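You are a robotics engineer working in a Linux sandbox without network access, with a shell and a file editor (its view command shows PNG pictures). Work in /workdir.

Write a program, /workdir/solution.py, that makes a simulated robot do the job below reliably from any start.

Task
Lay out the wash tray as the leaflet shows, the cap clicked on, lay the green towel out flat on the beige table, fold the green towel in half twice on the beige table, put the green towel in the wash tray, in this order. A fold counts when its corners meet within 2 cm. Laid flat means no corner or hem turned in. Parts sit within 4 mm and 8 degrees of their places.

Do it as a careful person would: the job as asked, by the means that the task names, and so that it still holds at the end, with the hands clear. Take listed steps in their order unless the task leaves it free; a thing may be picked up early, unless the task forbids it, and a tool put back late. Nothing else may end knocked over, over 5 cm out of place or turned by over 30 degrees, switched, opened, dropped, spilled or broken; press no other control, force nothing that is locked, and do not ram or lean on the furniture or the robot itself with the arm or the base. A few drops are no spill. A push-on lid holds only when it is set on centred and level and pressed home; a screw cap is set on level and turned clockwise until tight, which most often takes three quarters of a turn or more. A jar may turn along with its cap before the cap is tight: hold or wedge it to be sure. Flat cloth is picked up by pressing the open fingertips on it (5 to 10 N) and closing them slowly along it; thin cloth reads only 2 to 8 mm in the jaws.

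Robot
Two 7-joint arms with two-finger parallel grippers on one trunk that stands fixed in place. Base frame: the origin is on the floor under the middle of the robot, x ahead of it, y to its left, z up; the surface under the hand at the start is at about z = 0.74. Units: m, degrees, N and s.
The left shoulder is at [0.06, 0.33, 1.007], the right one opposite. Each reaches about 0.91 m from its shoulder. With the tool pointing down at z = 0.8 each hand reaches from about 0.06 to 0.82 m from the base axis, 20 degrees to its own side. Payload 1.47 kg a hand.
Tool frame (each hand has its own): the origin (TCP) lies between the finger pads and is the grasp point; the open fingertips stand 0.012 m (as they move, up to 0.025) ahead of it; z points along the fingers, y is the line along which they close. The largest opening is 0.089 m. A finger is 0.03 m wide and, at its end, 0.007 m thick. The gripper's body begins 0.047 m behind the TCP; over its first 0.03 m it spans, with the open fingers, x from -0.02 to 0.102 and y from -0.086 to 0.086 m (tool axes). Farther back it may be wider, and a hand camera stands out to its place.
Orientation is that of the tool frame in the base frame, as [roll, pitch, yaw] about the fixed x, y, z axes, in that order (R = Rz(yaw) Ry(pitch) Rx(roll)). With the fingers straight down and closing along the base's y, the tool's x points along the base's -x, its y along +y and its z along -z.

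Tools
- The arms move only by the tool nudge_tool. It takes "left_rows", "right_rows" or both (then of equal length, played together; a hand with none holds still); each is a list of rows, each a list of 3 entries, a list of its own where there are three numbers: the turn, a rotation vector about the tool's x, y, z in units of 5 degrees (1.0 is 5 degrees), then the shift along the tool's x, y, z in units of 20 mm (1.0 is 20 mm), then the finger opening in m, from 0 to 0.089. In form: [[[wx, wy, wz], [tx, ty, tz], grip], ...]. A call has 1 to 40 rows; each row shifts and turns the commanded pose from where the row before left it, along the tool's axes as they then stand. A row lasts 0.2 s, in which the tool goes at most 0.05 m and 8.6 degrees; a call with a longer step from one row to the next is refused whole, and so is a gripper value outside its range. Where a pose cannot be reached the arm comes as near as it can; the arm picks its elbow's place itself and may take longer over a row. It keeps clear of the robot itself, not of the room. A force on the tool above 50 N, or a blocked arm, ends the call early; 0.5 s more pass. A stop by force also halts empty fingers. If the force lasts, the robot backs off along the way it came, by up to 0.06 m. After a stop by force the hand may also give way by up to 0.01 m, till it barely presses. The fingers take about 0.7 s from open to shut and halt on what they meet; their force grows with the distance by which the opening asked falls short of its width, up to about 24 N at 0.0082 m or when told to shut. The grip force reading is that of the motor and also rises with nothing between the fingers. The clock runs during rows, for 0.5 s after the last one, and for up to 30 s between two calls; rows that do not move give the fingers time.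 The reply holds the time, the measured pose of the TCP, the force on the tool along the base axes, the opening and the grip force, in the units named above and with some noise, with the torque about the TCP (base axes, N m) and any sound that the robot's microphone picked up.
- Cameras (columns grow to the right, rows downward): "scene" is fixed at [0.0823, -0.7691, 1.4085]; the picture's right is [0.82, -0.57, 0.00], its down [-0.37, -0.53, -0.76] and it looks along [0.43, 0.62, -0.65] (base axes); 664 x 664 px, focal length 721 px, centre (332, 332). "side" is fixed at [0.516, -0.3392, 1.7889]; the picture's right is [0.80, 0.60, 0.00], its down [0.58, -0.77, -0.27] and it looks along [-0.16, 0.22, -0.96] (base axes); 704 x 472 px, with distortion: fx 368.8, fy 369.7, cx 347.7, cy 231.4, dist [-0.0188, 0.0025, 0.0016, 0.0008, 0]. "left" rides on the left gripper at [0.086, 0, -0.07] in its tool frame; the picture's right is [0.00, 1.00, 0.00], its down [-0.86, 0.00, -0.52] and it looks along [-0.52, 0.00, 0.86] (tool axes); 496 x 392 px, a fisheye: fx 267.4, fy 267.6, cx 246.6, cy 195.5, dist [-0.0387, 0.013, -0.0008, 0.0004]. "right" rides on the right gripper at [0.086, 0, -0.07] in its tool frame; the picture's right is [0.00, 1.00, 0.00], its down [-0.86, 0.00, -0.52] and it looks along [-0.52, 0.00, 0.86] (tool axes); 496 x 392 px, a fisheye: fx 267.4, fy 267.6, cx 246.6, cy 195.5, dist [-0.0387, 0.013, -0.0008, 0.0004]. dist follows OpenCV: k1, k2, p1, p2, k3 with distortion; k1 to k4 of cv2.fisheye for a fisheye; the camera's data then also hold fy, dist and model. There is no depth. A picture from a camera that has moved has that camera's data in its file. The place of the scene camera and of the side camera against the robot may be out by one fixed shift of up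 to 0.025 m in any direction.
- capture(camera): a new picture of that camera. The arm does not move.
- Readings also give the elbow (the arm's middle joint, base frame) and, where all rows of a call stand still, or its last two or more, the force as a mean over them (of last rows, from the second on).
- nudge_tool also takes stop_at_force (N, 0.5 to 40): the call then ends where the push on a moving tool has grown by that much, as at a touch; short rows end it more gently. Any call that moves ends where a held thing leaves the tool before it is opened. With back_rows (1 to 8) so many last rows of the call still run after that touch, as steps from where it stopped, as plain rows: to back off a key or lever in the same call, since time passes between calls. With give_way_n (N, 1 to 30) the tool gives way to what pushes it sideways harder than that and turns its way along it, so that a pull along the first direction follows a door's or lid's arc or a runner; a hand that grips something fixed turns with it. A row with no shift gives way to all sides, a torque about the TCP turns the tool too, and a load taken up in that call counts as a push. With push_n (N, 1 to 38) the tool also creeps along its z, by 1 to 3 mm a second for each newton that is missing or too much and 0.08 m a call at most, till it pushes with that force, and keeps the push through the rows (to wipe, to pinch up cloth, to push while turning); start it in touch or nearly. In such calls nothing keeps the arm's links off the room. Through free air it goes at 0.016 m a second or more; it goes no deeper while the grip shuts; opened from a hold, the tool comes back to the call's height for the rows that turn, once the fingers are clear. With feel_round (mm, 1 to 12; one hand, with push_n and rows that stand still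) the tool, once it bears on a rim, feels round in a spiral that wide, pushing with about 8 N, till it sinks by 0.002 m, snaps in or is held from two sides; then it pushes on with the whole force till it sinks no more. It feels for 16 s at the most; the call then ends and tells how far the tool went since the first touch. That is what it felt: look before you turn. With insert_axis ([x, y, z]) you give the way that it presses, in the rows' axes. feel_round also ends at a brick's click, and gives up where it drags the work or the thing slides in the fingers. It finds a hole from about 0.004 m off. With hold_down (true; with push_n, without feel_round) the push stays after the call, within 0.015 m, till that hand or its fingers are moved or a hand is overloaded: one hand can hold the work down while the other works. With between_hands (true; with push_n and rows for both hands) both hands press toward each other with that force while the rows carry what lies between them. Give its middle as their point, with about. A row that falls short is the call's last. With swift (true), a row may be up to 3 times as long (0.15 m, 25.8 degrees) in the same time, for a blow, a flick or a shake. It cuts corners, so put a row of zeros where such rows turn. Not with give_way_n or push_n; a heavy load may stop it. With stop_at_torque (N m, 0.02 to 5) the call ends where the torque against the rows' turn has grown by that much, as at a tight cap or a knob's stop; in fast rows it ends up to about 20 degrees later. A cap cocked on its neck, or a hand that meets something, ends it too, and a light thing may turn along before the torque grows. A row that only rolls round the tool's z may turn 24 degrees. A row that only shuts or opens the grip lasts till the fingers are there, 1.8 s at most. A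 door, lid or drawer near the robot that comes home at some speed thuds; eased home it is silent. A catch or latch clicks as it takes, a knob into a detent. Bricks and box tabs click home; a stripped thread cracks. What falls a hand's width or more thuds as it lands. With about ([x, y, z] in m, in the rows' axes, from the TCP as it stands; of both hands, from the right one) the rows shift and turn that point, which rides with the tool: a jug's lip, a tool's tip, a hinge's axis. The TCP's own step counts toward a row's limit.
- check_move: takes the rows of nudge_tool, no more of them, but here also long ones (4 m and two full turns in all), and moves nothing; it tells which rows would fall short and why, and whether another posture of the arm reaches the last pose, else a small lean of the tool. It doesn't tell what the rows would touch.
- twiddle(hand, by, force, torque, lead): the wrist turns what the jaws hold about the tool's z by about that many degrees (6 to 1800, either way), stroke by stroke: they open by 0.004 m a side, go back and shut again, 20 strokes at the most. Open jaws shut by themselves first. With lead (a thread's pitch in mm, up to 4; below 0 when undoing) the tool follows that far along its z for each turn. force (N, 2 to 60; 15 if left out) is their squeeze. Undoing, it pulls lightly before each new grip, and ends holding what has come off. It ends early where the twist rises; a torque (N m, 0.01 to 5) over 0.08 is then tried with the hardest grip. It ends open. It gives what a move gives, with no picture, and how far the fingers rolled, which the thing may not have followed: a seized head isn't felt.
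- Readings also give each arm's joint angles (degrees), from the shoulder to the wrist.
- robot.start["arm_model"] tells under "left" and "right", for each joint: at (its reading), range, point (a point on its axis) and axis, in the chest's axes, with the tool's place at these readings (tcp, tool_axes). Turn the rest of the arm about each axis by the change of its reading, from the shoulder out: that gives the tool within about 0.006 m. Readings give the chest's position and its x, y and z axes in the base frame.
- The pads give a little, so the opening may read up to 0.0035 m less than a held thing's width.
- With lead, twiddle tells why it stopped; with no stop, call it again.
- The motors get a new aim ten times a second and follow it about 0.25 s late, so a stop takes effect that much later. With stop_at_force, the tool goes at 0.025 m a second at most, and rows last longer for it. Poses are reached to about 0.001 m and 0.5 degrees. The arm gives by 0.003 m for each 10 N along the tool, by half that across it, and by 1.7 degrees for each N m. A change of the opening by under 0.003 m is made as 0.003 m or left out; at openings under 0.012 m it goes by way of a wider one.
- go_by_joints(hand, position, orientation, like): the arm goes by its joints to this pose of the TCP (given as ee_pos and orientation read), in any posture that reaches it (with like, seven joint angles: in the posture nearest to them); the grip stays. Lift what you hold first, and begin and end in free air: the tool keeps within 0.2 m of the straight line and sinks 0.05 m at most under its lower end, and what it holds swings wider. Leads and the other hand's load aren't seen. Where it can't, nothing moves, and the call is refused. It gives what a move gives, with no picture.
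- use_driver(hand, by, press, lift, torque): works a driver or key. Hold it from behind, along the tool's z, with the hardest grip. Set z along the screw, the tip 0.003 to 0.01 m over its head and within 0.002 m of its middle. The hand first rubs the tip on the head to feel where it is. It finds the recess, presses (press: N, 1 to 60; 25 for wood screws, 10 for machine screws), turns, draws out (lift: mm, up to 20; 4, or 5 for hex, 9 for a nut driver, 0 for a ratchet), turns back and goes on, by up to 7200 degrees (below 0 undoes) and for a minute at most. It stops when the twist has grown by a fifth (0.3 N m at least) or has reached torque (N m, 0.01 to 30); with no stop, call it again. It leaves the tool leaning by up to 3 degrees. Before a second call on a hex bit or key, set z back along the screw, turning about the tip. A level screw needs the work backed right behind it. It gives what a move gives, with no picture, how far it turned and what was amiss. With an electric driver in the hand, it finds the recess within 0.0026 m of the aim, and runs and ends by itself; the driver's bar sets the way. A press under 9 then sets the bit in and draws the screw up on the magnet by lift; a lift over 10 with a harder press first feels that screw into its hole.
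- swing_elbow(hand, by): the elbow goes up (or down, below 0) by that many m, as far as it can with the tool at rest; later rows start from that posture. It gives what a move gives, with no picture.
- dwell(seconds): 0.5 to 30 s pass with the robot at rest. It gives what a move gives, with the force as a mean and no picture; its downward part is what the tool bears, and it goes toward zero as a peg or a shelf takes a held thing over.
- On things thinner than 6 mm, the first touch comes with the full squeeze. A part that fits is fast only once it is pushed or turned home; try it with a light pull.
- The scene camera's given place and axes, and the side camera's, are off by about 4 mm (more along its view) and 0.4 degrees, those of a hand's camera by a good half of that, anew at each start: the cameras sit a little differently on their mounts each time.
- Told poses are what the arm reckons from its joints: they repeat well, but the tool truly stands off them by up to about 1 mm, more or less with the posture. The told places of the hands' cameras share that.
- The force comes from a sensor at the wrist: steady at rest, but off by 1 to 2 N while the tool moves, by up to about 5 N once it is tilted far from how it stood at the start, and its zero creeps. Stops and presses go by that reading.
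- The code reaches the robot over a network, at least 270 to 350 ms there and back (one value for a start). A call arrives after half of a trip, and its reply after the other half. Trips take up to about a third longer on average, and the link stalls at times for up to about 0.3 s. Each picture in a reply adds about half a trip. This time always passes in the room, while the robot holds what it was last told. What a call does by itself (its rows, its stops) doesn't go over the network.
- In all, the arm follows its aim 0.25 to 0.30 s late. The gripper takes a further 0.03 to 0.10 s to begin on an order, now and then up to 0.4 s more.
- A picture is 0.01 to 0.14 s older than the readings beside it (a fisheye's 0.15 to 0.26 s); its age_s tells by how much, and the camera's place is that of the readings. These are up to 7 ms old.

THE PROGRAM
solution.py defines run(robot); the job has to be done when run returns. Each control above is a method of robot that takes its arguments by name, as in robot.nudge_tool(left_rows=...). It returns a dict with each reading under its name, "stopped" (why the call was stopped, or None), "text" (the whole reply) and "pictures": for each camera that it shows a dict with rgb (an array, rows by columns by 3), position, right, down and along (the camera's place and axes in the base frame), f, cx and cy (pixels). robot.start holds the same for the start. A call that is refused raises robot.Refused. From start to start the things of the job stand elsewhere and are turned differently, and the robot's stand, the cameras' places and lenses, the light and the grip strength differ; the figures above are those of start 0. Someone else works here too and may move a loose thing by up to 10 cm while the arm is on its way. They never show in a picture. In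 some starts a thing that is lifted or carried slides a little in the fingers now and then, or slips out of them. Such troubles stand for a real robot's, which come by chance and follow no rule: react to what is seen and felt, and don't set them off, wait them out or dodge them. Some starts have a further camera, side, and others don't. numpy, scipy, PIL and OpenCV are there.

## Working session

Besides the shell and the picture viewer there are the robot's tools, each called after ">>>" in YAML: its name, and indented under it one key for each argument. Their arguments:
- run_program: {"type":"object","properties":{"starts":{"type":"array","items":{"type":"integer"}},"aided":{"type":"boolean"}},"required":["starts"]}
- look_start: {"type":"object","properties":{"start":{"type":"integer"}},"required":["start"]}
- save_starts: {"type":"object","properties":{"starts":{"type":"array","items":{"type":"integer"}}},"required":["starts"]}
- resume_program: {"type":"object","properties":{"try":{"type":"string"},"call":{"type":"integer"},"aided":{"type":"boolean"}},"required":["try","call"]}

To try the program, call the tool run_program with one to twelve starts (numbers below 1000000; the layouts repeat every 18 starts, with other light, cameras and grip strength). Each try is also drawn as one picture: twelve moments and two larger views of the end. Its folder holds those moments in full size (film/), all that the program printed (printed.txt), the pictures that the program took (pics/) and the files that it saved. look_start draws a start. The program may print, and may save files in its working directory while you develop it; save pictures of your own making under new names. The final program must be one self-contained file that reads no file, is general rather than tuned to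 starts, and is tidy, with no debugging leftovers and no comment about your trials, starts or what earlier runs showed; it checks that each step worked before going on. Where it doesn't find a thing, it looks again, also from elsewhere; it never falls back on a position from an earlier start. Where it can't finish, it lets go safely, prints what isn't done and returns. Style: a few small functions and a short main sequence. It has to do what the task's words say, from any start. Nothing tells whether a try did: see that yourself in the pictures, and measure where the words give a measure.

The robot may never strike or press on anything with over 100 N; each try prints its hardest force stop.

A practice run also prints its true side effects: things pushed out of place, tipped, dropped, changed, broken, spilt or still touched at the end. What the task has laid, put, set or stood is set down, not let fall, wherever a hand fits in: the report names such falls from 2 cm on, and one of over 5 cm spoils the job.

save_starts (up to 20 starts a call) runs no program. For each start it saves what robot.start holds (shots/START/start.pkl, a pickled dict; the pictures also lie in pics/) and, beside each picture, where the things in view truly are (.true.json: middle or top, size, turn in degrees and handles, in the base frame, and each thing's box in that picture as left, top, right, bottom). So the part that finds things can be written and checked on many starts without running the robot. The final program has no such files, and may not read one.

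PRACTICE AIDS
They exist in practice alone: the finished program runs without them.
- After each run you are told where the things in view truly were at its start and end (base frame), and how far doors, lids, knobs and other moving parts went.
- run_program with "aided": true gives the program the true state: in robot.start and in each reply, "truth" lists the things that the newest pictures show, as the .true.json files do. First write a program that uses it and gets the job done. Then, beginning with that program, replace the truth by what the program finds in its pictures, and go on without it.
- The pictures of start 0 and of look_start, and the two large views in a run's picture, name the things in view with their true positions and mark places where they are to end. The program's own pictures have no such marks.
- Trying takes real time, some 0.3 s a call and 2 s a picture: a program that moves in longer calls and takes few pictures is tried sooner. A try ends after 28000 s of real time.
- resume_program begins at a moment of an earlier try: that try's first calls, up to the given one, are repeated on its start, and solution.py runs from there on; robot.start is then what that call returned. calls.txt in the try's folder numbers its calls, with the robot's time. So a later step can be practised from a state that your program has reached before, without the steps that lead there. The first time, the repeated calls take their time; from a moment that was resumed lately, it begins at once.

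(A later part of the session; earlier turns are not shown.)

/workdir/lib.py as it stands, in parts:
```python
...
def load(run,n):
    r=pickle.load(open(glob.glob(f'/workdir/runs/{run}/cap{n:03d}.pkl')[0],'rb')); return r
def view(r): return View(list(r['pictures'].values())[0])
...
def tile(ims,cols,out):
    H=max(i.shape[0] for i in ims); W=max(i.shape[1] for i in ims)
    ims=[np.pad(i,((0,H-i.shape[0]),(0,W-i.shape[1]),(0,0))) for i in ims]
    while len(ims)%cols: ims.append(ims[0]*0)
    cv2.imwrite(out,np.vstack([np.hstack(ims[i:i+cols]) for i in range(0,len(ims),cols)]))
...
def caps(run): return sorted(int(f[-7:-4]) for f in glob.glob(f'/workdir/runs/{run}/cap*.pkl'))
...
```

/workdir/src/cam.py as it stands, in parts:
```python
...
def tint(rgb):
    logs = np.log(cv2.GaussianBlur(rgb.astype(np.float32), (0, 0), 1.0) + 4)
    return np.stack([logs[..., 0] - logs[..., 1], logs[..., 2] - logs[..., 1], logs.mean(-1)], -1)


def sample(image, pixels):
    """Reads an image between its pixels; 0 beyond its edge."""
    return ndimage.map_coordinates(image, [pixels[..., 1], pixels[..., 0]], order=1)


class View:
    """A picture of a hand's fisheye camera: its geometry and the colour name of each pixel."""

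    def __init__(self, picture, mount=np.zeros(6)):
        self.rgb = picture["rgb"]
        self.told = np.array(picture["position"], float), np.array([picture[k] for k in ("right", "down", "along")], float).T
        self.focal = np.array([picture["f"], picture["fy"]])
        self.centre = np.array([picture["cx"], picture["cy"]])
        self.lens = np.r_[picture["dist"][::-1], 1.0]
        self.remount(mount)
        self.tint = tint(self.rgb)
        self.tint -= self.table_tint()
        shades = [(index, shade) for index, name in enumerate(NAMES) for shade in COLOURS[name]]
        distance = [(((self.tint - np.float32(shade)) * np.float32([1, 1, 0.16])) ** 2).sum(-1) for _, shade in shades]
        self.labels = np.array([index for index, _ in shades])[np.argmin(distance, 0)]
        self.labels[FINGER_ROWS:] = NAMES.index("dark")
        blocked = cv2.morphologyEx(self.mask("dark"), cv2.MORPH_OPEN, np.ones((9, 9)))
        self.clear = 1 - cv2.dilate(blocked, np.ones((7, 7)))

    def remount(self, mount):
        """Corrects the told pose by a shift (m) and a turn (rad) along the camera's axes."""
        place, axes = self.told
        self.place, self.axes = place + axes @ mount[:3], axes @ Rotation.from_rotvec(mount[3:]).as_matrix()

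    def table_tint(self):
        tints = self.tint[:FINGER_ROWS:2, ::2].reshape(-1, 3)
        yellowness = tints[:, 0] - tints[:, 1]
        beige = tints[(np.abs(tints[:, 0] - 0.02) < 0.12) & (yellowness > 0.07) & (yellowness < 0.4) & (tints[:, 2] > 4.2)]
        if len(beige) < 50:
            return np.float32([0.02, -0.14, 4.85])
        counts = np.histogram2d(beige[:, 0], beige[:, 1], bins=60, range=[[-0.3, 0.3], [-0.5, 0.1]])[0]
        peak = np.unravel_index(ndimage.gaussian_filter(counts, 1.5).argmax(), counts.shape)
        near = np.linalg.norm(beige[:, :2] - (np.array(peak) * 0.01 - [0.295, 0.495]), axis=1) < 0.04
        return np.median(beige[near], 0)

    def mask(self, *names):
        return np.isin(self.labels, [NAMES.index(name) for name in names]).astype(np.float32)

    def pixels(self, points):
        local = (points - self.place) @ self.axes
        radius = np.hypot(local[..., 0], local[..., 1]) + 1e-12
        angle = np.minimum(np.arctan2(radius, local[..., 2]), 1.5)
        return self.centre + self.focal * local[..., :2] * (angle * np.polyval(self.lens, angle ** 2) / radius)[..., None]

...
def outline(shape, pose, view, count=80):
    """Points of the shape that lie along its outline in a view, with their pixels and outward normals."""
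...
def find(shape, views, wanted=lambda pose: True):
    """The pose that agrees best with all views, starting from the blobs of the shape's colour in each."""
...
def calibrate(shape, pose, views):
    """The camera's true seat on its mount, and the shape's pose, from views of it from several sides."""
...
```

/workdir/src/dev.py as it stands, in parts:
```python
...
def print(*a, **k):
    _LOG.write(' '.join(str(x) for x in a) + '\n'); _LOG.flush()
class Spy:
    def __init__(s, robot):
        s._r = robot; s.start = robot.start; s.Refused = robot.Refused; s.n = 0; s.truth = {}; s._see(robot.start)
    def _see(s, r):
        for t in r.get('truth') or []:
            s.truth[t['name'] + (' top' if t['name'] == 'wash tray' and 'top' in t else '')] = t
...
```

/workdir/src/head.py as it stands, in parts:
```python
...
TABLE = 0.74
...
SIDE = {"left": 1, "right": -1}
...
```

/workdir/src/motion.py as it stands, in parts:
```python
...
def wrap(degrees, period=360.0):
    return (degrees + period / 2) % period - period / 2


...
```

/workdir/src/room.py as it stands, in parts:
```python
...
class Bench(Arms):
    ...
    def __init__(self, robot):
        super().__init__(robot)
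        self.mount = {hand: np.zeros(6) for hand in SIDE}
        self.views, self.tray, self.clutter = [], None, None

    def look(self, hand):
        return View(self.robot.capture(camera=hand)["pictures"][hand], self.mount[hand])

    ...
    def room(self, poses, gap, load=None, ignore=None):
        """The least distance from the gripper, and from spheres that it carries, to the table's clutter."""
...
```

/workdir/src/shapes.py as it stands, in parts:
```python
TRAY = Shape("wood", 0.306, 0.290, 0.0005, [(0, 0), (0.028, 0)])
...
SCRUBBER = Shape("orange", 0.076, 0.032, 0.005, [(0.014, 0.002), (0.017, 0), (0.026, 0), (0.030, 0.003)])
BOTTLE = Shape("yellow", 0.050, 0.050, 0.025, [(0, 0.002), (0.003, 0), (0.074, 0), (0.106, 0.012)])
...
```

View /workdir/v/a.png

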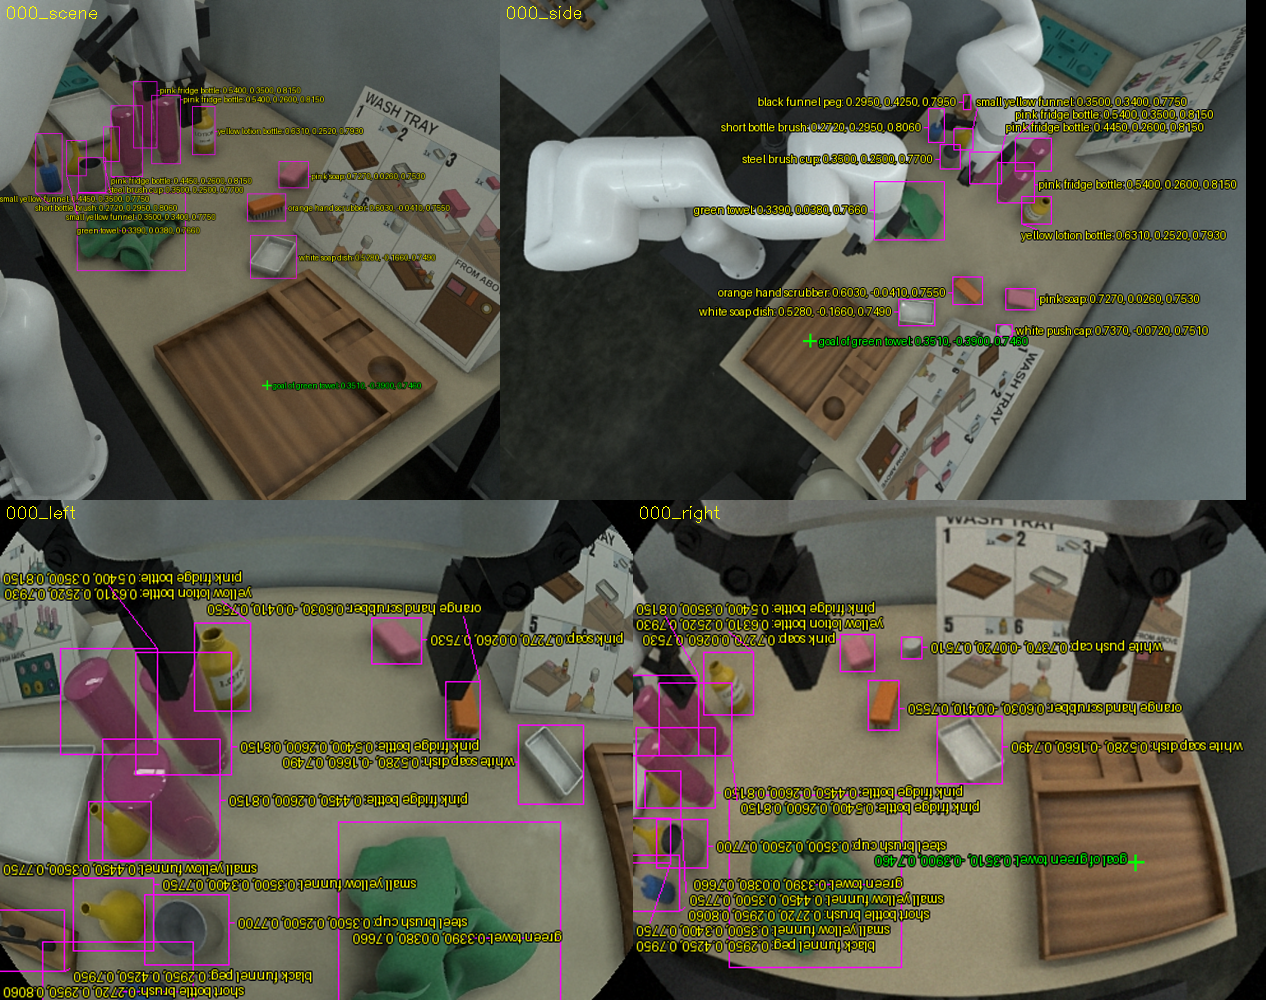

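```bash
cd /workdir && cat > t3.py <<'E'
exec(open('lib.py').read())
# tint of pixels on the free strip, all starts, both cams
for s in range(18):
    st=pickle.load(open(f'shots/{s}/start.pkl','rb'))
    out=[]
    for c in ('left','right'):
        v=View(st['pictures'][c]); T=tint(v.rgb)
        g=np.mgrid[0.3:0.8:0.01,-0.3:0.4:0.01,TABLE:TABLE+.001].reshape(3,-1).T
        px=v.pixels(g); ok=(px[:,0]>5)&(px[:,0]<490)&(px[:,1]>5)&(px[:,1]<300)
        t=T[px[ok,1].astype(int),px[ok,0].astype(int)]
        t=t[t[:,2]>4]
        counts = np.histogram2d(t[:, 0], t[:, 1], bins=80, range=[[-0.4, 0.4], [-0.6, 0.2]])[0]
        peak = np.unravel_index(ndimage.gaussian_filter(counts, 1.5).argmax(), counts.shape)
        p=np.array(peak)*0.01-[0.395,0.595]
        near=np.linalg.norm(t[:,:2]-p,axis=1)<0.04
        out+= [np.median(t[near],0).round(2), round(near.mean(),2), v.table_tint() if 0 else (T-v.tint)[0,0].round(2)]
    print(s,*out)
E
python3 t3.py; cat shots/0/pics/*right*.true.json | python3 -c "
import json,sys
for t in json.load(sys.stdin):
    if 'towel' in t['name']: print(t)"
```

```text
0 [ 0.   -0.18  4.8 ] 0.62 [ 0.   -0.18  4.79] [ 0.06 -0.21  4.86] 0.6 [ 0.06 -0.21  4.87]
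1 [ 0.04 -0.17  4.87] 0.63 [ 0.04 -0.17  4.8 ] [ 0.07 -0.18  4.99] 0.6 [ 0.07 -0.18  5.01]
2 [ 0.04 -0.13  4.76] 0.62 [ 0.04 -0.13  4.74] [-0.   -0.12  4.84] 0.63 [-0.   -0.12  4.88]
3 [ 0.01 -0.13  4.73] 0.65 [ 0.01 -0.13  4.73] [-0.01 -0.13  4.81] 0.67 [-0.01 -0.13  4.84]
4 [-0.   -0.1   4.76] 0.67 [-0.   -0.1   4.73] [-0.01 -0.1   4.86] 0.71 [-0.01 -0.1   4.88]
5 [-0.02 -0.08  4.9 ] 0.71 [-0.01 -0.1   4.8 ] [ 0.02 -0.11  5.18] 0.59 [ 0.02 -0.11  5.17]
6 [ 0.01 -0.1   4.65] 0.62 [ 0.01 -0.1   4.62] [ 0.03 -0.18  4.76] 0.58 [ 0.03 -0.18  4.79]
7 [-0.12 -0.06  4.94] 0.65 [ 0.05 -0.28  4.46] [ 0.02 -0.12  4.89] 0.55 [ 0.02 -0.12  4.88]
8 [ 0.03 -0.15  4.82] 0.62 [ 0.03 -0.15  4.77] [ 0.05 -0.15  4.85] 0.57 [ 0.05 -0.15  4.87]
9 [ 0.04 -0.15  5.08] 0.61 [ 0.04 -0.16  5.03] [ 0.07 -0.19  4.72] 0.66 [ 0.07 -0.19  4.74]
10 [ 0.02 -0.12  4.57] 0.67 [ 0.02 -0.12  4.56] [-0.02 -0.11  4.67] 0.63 [-0.02 -0.11  4.72]
11 [-0.05 -0.13  4.9 ] 0.66 [-0.05 -0.14  4.85] [ 0.01 -0.15  4.88] 0.67 [ 0.01 -0.15  4.88]
12 [ 0.01 -0.12  4.86] 0.58 [ 0.01 -0.12  4.81] [ 0.03 -0.11  4.67] 0.53 [ 0.03 -0.11  4.69]
13 [ 0.07 -0.17  4.82] 0.61 [ 0.07 -0.16  4.8 ] [ 0.04 -0.17  4.68] 0.6 [ 0.04 -0.17  4.73]
14 [ 0.05 -0.16  4.83] 0.64 [ 0.05 -0.16  4.79] [ 0.11 -0.2   4.76] 0.67 [ 0.11 -0.2   4.81]
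15 [-0.01 -0.13  4.82] 0.68 [-0.01 -0.13  4.8 ] [-0.   -0.12  5.03] 0.65 [-0.01 -0.12  5.05]
16 [ 0.06 -0.16  4.82] 0.61 [ 0.06 -0.16  4.78] [ 0.01 -0.15  4.57] 0.65 [ 0.01 -0.15  4.6 ]
17 [-0.03 -0.12  4.52] 0.72 [-0.03 -0.13  4.51] [-0.03 -0.13  4.92] 0.61 [-0.03 -0.13  4.91]Traceback (most recent call last):
  File "<string>", line 4, in <module>
    if 'towel' in t['name']: print(t)
                  ~^^^^^^^^
TypeError: string indices must be integers, not 'str'
```

```bash
cd /workdir && cat > t3.py <<'E'
exec(open('lib.py').read())
def tt(v):
    T=tint(v.rgb)
    g=np.mgrid[0.3:0.8:0.01,-0.3:0.4:0.01,TABLE:TABLE+.001].reshape(3,-1).T
    px=v.pixels(g); ok=(px[:,0]>5)&(px[:,0]<490)&(px[:,1]>5)&(px[:,1]<300)
    t=T[px[ok,1].astype(int),px[ok,0].astype(int)]
    t=t[t[:,2]>4]
    counts = np.histogram2d(t[:, 0], t[:, 1], bins=80, range=[[-0.4, 0.4], [-0.6, 0.2]])[0]
    peak = np.unravel_index(ndimage.gaussian_filter(counts, 1.5).argmax(), counts.shape)
    p=np.array(peak)*0.01-[0.395,0.595]
    near=np.linalg.norm(t[:,:2]-p,axis=1)<0.04
    return np.median(t[near],0).round(2), round(near.mean(),2)
for run in ['006_start7','006_start12','005_start1','004_start7','004_start2']:
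    print(run)
    for n in caps(run):
        r=load(run,n)
        try: print('  ',n,list(r['pictures']),*tt(view(r)))
        except Exception as e: print(n,e)
E
python3 t3.py; python3 -c "
import json,glob
d=json.load(open(glob.glob('shots/0/pics/*right*.true.json')[0]))
print(d.keys())
for t in d[list(d)[-1]]:
    if 'towel' in t['name']: print(t)"; cat e2.py | head -70
```

```text
006_start7
   3 ['left'] [-0.12 -0.07  4.89] 0.64
   5 ['left'] [-0.12 -0.07  4.92] 0.59
   7 ['left'] [-0.12 -0.06  4.86] 0.62
   9 ['right'] [ 0.02 -0.12  4.95] 0.57
   11 ['right'] [ 0.03 -0.13  4.91] 0.58
   13 ['right'] [ 0.02 -0.12  4.9 ] 0.48
   16 ['right'] [ 0.03 -0.12  4.83] 0.25
   19 ['right'] [ 0.02 -0.13  4.89] 0.46
   22 ['right'] [ 0.26 -0.33  4.35] 0.43
006_start12
   3 ['left'] [ 0.01 -0.12  4.89] 0.61
   5 ['left'] [ 0.01 -0.12  4.79] 0.61
   7 ['left'] [ 0.01 -0.12  4.89] 0.6
   9 ['right'] [ 0.03 -0.11  4.81] 0.55
   11 ['right'] [ 0.04 -0.11  4.71] 0.57
   13 ['right'] [ 0.03 -0.11  4.75] 0.41
   16 ['right'] [-0.01  0.    5.01] 0.22
   19 ['right'] [ 0.03 -0.11  4.74] 0.4
   22 ['right'] [ 0.28 -0.32  4.33] 0.52
005_start1
   3 ['right'] [ 0.07 -0.18  4.99] 0.56
   5 ['right'] [ 0.07 -0.18  5.  ] 0.44
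   7 ['right'] [ 0.07 -0.18  4.9 ] 0.57
   9 ['right'] [ 0.3  -0.37  4.58] 0.39
   12 ['right'] [ 0.02 -0.07  5.05] 0.2
   14 ['right'] [ 0.07 -0.18  4.95] 0.6
   16 ['right'] [ 0.07 -0.18  4.98] 0.23
   18 ['right'] [ 0.07 -0.18  4.99] 0.45
   22 ['right'] [ 0.07 -0.18  4.91] 0.71
   26 ['right'] [ 0.06 -0.18  4.93] 0.65
   30 ['right'] [ 0.07 -0.18  4.85] 0.7
   34 ['right'] [ 0.07 -0.18  4.95] 0.69
   38 ['right'] [ 0.07 -0.18  5.  ] 0.6
   42 ['right'] [ 0.07 -0.18  4.9 ] 0.65
   47 ['right'] [ 0.07 -0.18  4.89] 0.63
   50 ['right'] [ 0.07 -0.18  4.8 ] 0.63
   53 ['right'] [ 0.07 -0.18  4.83] 0.63
004_start7
004_start2
dict_keys(['time_s', 'things'])
{'name': 'green towel', 'centre': [0.339, 0.038, 0.766], 'corners': [[0.243, 0.075, 0.753], [0.319, -0.077, 0.755], [0.441, 0.013, 0.753], [0.396, 0.111, 0.757]], 'top_z': 0.815, 'own_corners': [[0.343, 0.023, 0.743], [0.319, -0.077, 0.755], [0.277, 0.118, 0.743], [0.441, 0.013, 0.753]], 'lies_open': 0.23, 'box': [285, 25, 420, 160]}
def run(robot):
    robot = Spy(robot); A = Arms(robot); T = robot.truth
    x0, y0 = T['wash tray top']['top'][:2]
    cap = lambda h: robot.capture(camera=h)
    print(A.swing('left', np.array([0.40,0.30,1.08]), down(30,-25)), A.model['left'].solve(np.array([0.40,0.30,1.08]), down(30,-25)))
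    for yaw in (-45,-90,-180,-270):
        p = np.r_[np.array([x0+0.09,y0]) - 0.03*heading(yaw), 0.98]
        print('like', A.model['right'].solve(p, down(yaw,-15)), A.swing('right', p, down(yaw,-15))); cap('right')
    for yaw in (-270,-180,-90,-40):
        p = np.r_[np.array([x0+0.15,y0]) + 0.0*heading(yaw), 0.87]
        if yaw==-270: A.swing('right', p+[0,0,0.08], down(yaw,0))
        A.move('right', p, down(yaw,0)); cap('right')
    A.move('right', p+[0,0,0.15])
    for n in ['white soap dish','pink soap','orange hand scrubber','yellow lotion bottle','white push cap']:
        c = np.array(T[n]['centre']); print(n)
        for yaw in (-30,-90,-210):
            p = np.r_[c[:2], 0.93]
            if A.model['right'].solve(p+[0,0,0.05], down(yaw,0)) is None: continue
            A.swing('right', p+[0,0,0.05], down(yaw,0)); A.move('right', p); cap('right'); A.move('right', p+[0,0,0.05])
    A.swing('right', np.array([0.42,-0.12,1.05]), down(-270,50))
    for yaw,g in ((180,OPEN),(90,OPEN),(90,0.04)):
        A.swing('left', np.array([0.42,0.14,0.93]), down(yaw)); A.move('left',grip=g); cap('right')
```

```bash
cd /workdir && python3 - <<'E'
import re
s=open('src/cam.py').read()
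s=s.replace('''    def __init__(self, picture, mount=np.zeros(6)):''','''    def __init__(self, picture, mount=np.zeros(6), beige=None):''')
s=s.replace('''        self.tint -= self.table_tint()
''','''        self.beige = self.table_tint() if beige is None else beige
        self.tint -= self.beige
''')
a=s.index('    def table_tint(self):'); b=s.index('    def mask(self')
s=s[:a]+'''    def table_tint(self):
        """The commonest light tint in front of the robot."""
        pixels = self.pixels(np.mgrid[0.3:0.8:0.01, -0.3:0.4:0.01, TABLE:TABLE + 0.001].reshape(3, -1).T).astype(int)
        columns, rows = pixels[np.all((pixels > 5) & (pixels < [490, 300]), 1)].T
        tints = self.tint[rows, columns][self.tint[rows, columns, 2] > 3.8]
        alike = np.linalg.norm(tints[::10, None, :2] - tints[:, :2], axis=2) < 0.03
        return np.median(tints[alike[alike.sum(1).argmax()]], 0)

'''+s[b:]
open('src/cam.py','w').write(s)
s=open('src/room.py').read()
s=s.replace('''        self.mount = {hand: np.zeros(6) for hand in SIDE}
''','''        self.mount = {hand: np.zeros(6) for hand in SIDE}
        self.beige = {hand: View(robot.start["pictures"][hand]).beige for hand in SIDE}
''').replace('[hand], self.mount[hand])','[hand], self.mount[hand], self.beige[hand])')
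open('src/room.py','w').write(s)
s=open('lib.py').read()
s+='''
_B={}
def vw(run,n,mount=np.zeros(6)):
    r=load(run,n); h=list(r['pictures'])[0]; s=int(run.split('start')[1].split('_')[0])
    if (run,h) not in _B:
        import os
        f=f'/workdir/runs/{run}/start.pkl'
        st=pickle.load(open(f if os.path.exists(f) else f'/workdir/shots/{s}/start.pkl','rb')); _B[run,h]=View(st['pictures'][h]).beige
    v=View(r['pictures'][h],mount,_B[run,h]); v.hand=h; v.truth={t['name']:t for t in r.get('truth') or []}; v.n=n
    return v
'''
open('lib.py','w').write(s)
s=open('src/dev.py').read()
s=s.replace("s._see(robot.start)\n","s._see(robot.start)\n        pickle.dump({a: b for a, b in robot.start.items() if a != 'text'}, open('start.pkl', 'wb'))\n")
open('src/dev.py','w').write(s)
E
cat > t3.py <<'E'
exec(open('lib.py').read())
ims=[]
for run in ['005_start1','005_start13','005_start16']:
    vs=[vw(run,n) for n in caps(run)]
    R=[v for v in vs if v.hand=='right']
    pose,ag=find(TRAY,R[:5]); pose[3]=wrap(pose[3],90); mount,pose=calibrate(TRAY,pose,R[:8])
    for v in R: v.remount(mount)
    for name,sh in (('yellow lotion bottle',BOTTLE),('orange hand scrubber',SCRUBBER)):
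        t=[v.truth[name] for v in R if name in v.truth][0]
        c=np.array(t['centre']); print(run,t)
        near=sorted(R,key=lambda v:np.linalg.norm(v.place-c))[:2]
        p=np.array([c[0],c[1],0,t['yaw']+90])
        for v in near:
            px=v.pixels(c).astype(int); im=np.ascontiguousarray(v.rgb[:,:,::-1]); 
            big=cv2.resize(im,None,fx=2,fy=2,interpolation=cv2.INTER_CUBIC)
            for q in outline(sh,p,v)[1]: cv2.circle(big,tuple((q*2+.5).astype(int).tolist()),1,(255,0,0),-1)
            big=np.pad(big,((150,150),(150,150),(0,0)))
            ims.append(big[px[1]*2:px[1]*2+300,px[0]*2:px[0]*2+300][::-1,::-1])
        if sh is BOTTLE:
            for v in sorted(R,key=lambda v:np.linalg.norm(v.place-c))[:1]:
                a=np.arange(-180,180,1.2)+t['yaw']-90; z=np.arange(0.11,0,-0.11/300)
                P=np.stack([c[0]+0.025*np.cos(np.radians(a))[None]+0*z[:,None],c[1]+0.025*np.sin(np.radians(a))[None]+0*z[:,None],TABLE+z[:,None]+0*a[None]],-1)
                acc=np.zeros((*P.shape[:2],3)); W=np.zeros(P.shape[:2])+1e-9
                for v in R:
                    d=v.place-P; f=(d[...,0]*np.cos(np.radians(a))+d[...,1]*np.sin(np.radians(a)))/np.linalg.norm(d,axis=-1)
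                    px=v.pixels(P).astype(np.float32); w=np.clip(f,0,1)**4/np.linalg.norm(d,axis=-1)**3*(sample(v.clear,px)>.99)
                    acc+=w[...,None]*cv2.remap(np.ascontiguousarray(v.rgb[:,:,::-1]),px[...,0],px[...,1],1); W+=w
                ims.append((acc/W[...,None]).astype(np.uint8))
tile(ims,5,'v/a.png')
E
python3 t3.py
```

```text
005_start1 {'name': 'yellow lotion bottle', 'centre': [0.648, 0.251, 0.793], 'size': [0.05, 0.05, 0.106], 'yaw': 127.0, 'tilt': 0, 'foot_top_z': [0.74, 0.846]}
005_start1 {'name': 'orange hand scrubber', 'centre': [0.56, 0.141, 0.755], 'size': [0.032, 0.076, 0.03], 'yaw': -57.0, 'tilt': 0, 'foot_top_z': [0.74, 0.77]}
005_start13 {'name': 'yellow lotion bottle', 'centre': [0.621, -0.044, 0.793], 'size': [0.05, 0.05, 0.106], 'yaw': 78.0, 'tilt': 0, 'foot_top_z': [0.74, 0.846]}
005_start13 {'name': 'orange hand scrubber', 'centre': [0.679, 0.201, 0.755], 'size': [0.032, 0.076, 0.03], 'yaw': -15.0, 'tilt': 0, 'foot_top_z': [0.74, 0.77]}
005_start16 {'name': 'yellow lotion bottle', 'centre': [0.502, 0.183, 0.793], 'size': [0.05, 0.05, 0.106], 'yaw': 4.0, 'tilt': 0, 'foot_top_z': [0.74, 0.846]}
005_start16 {'name': 'orange hand scrubber', 'centre': [0.739, 0.038, 0.755], 'size': [0.032, 0.076, 0.03], 'yaw': -80.0, 'tilt': 0, 'foot_top_z': [0.74, 0.77]}
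```

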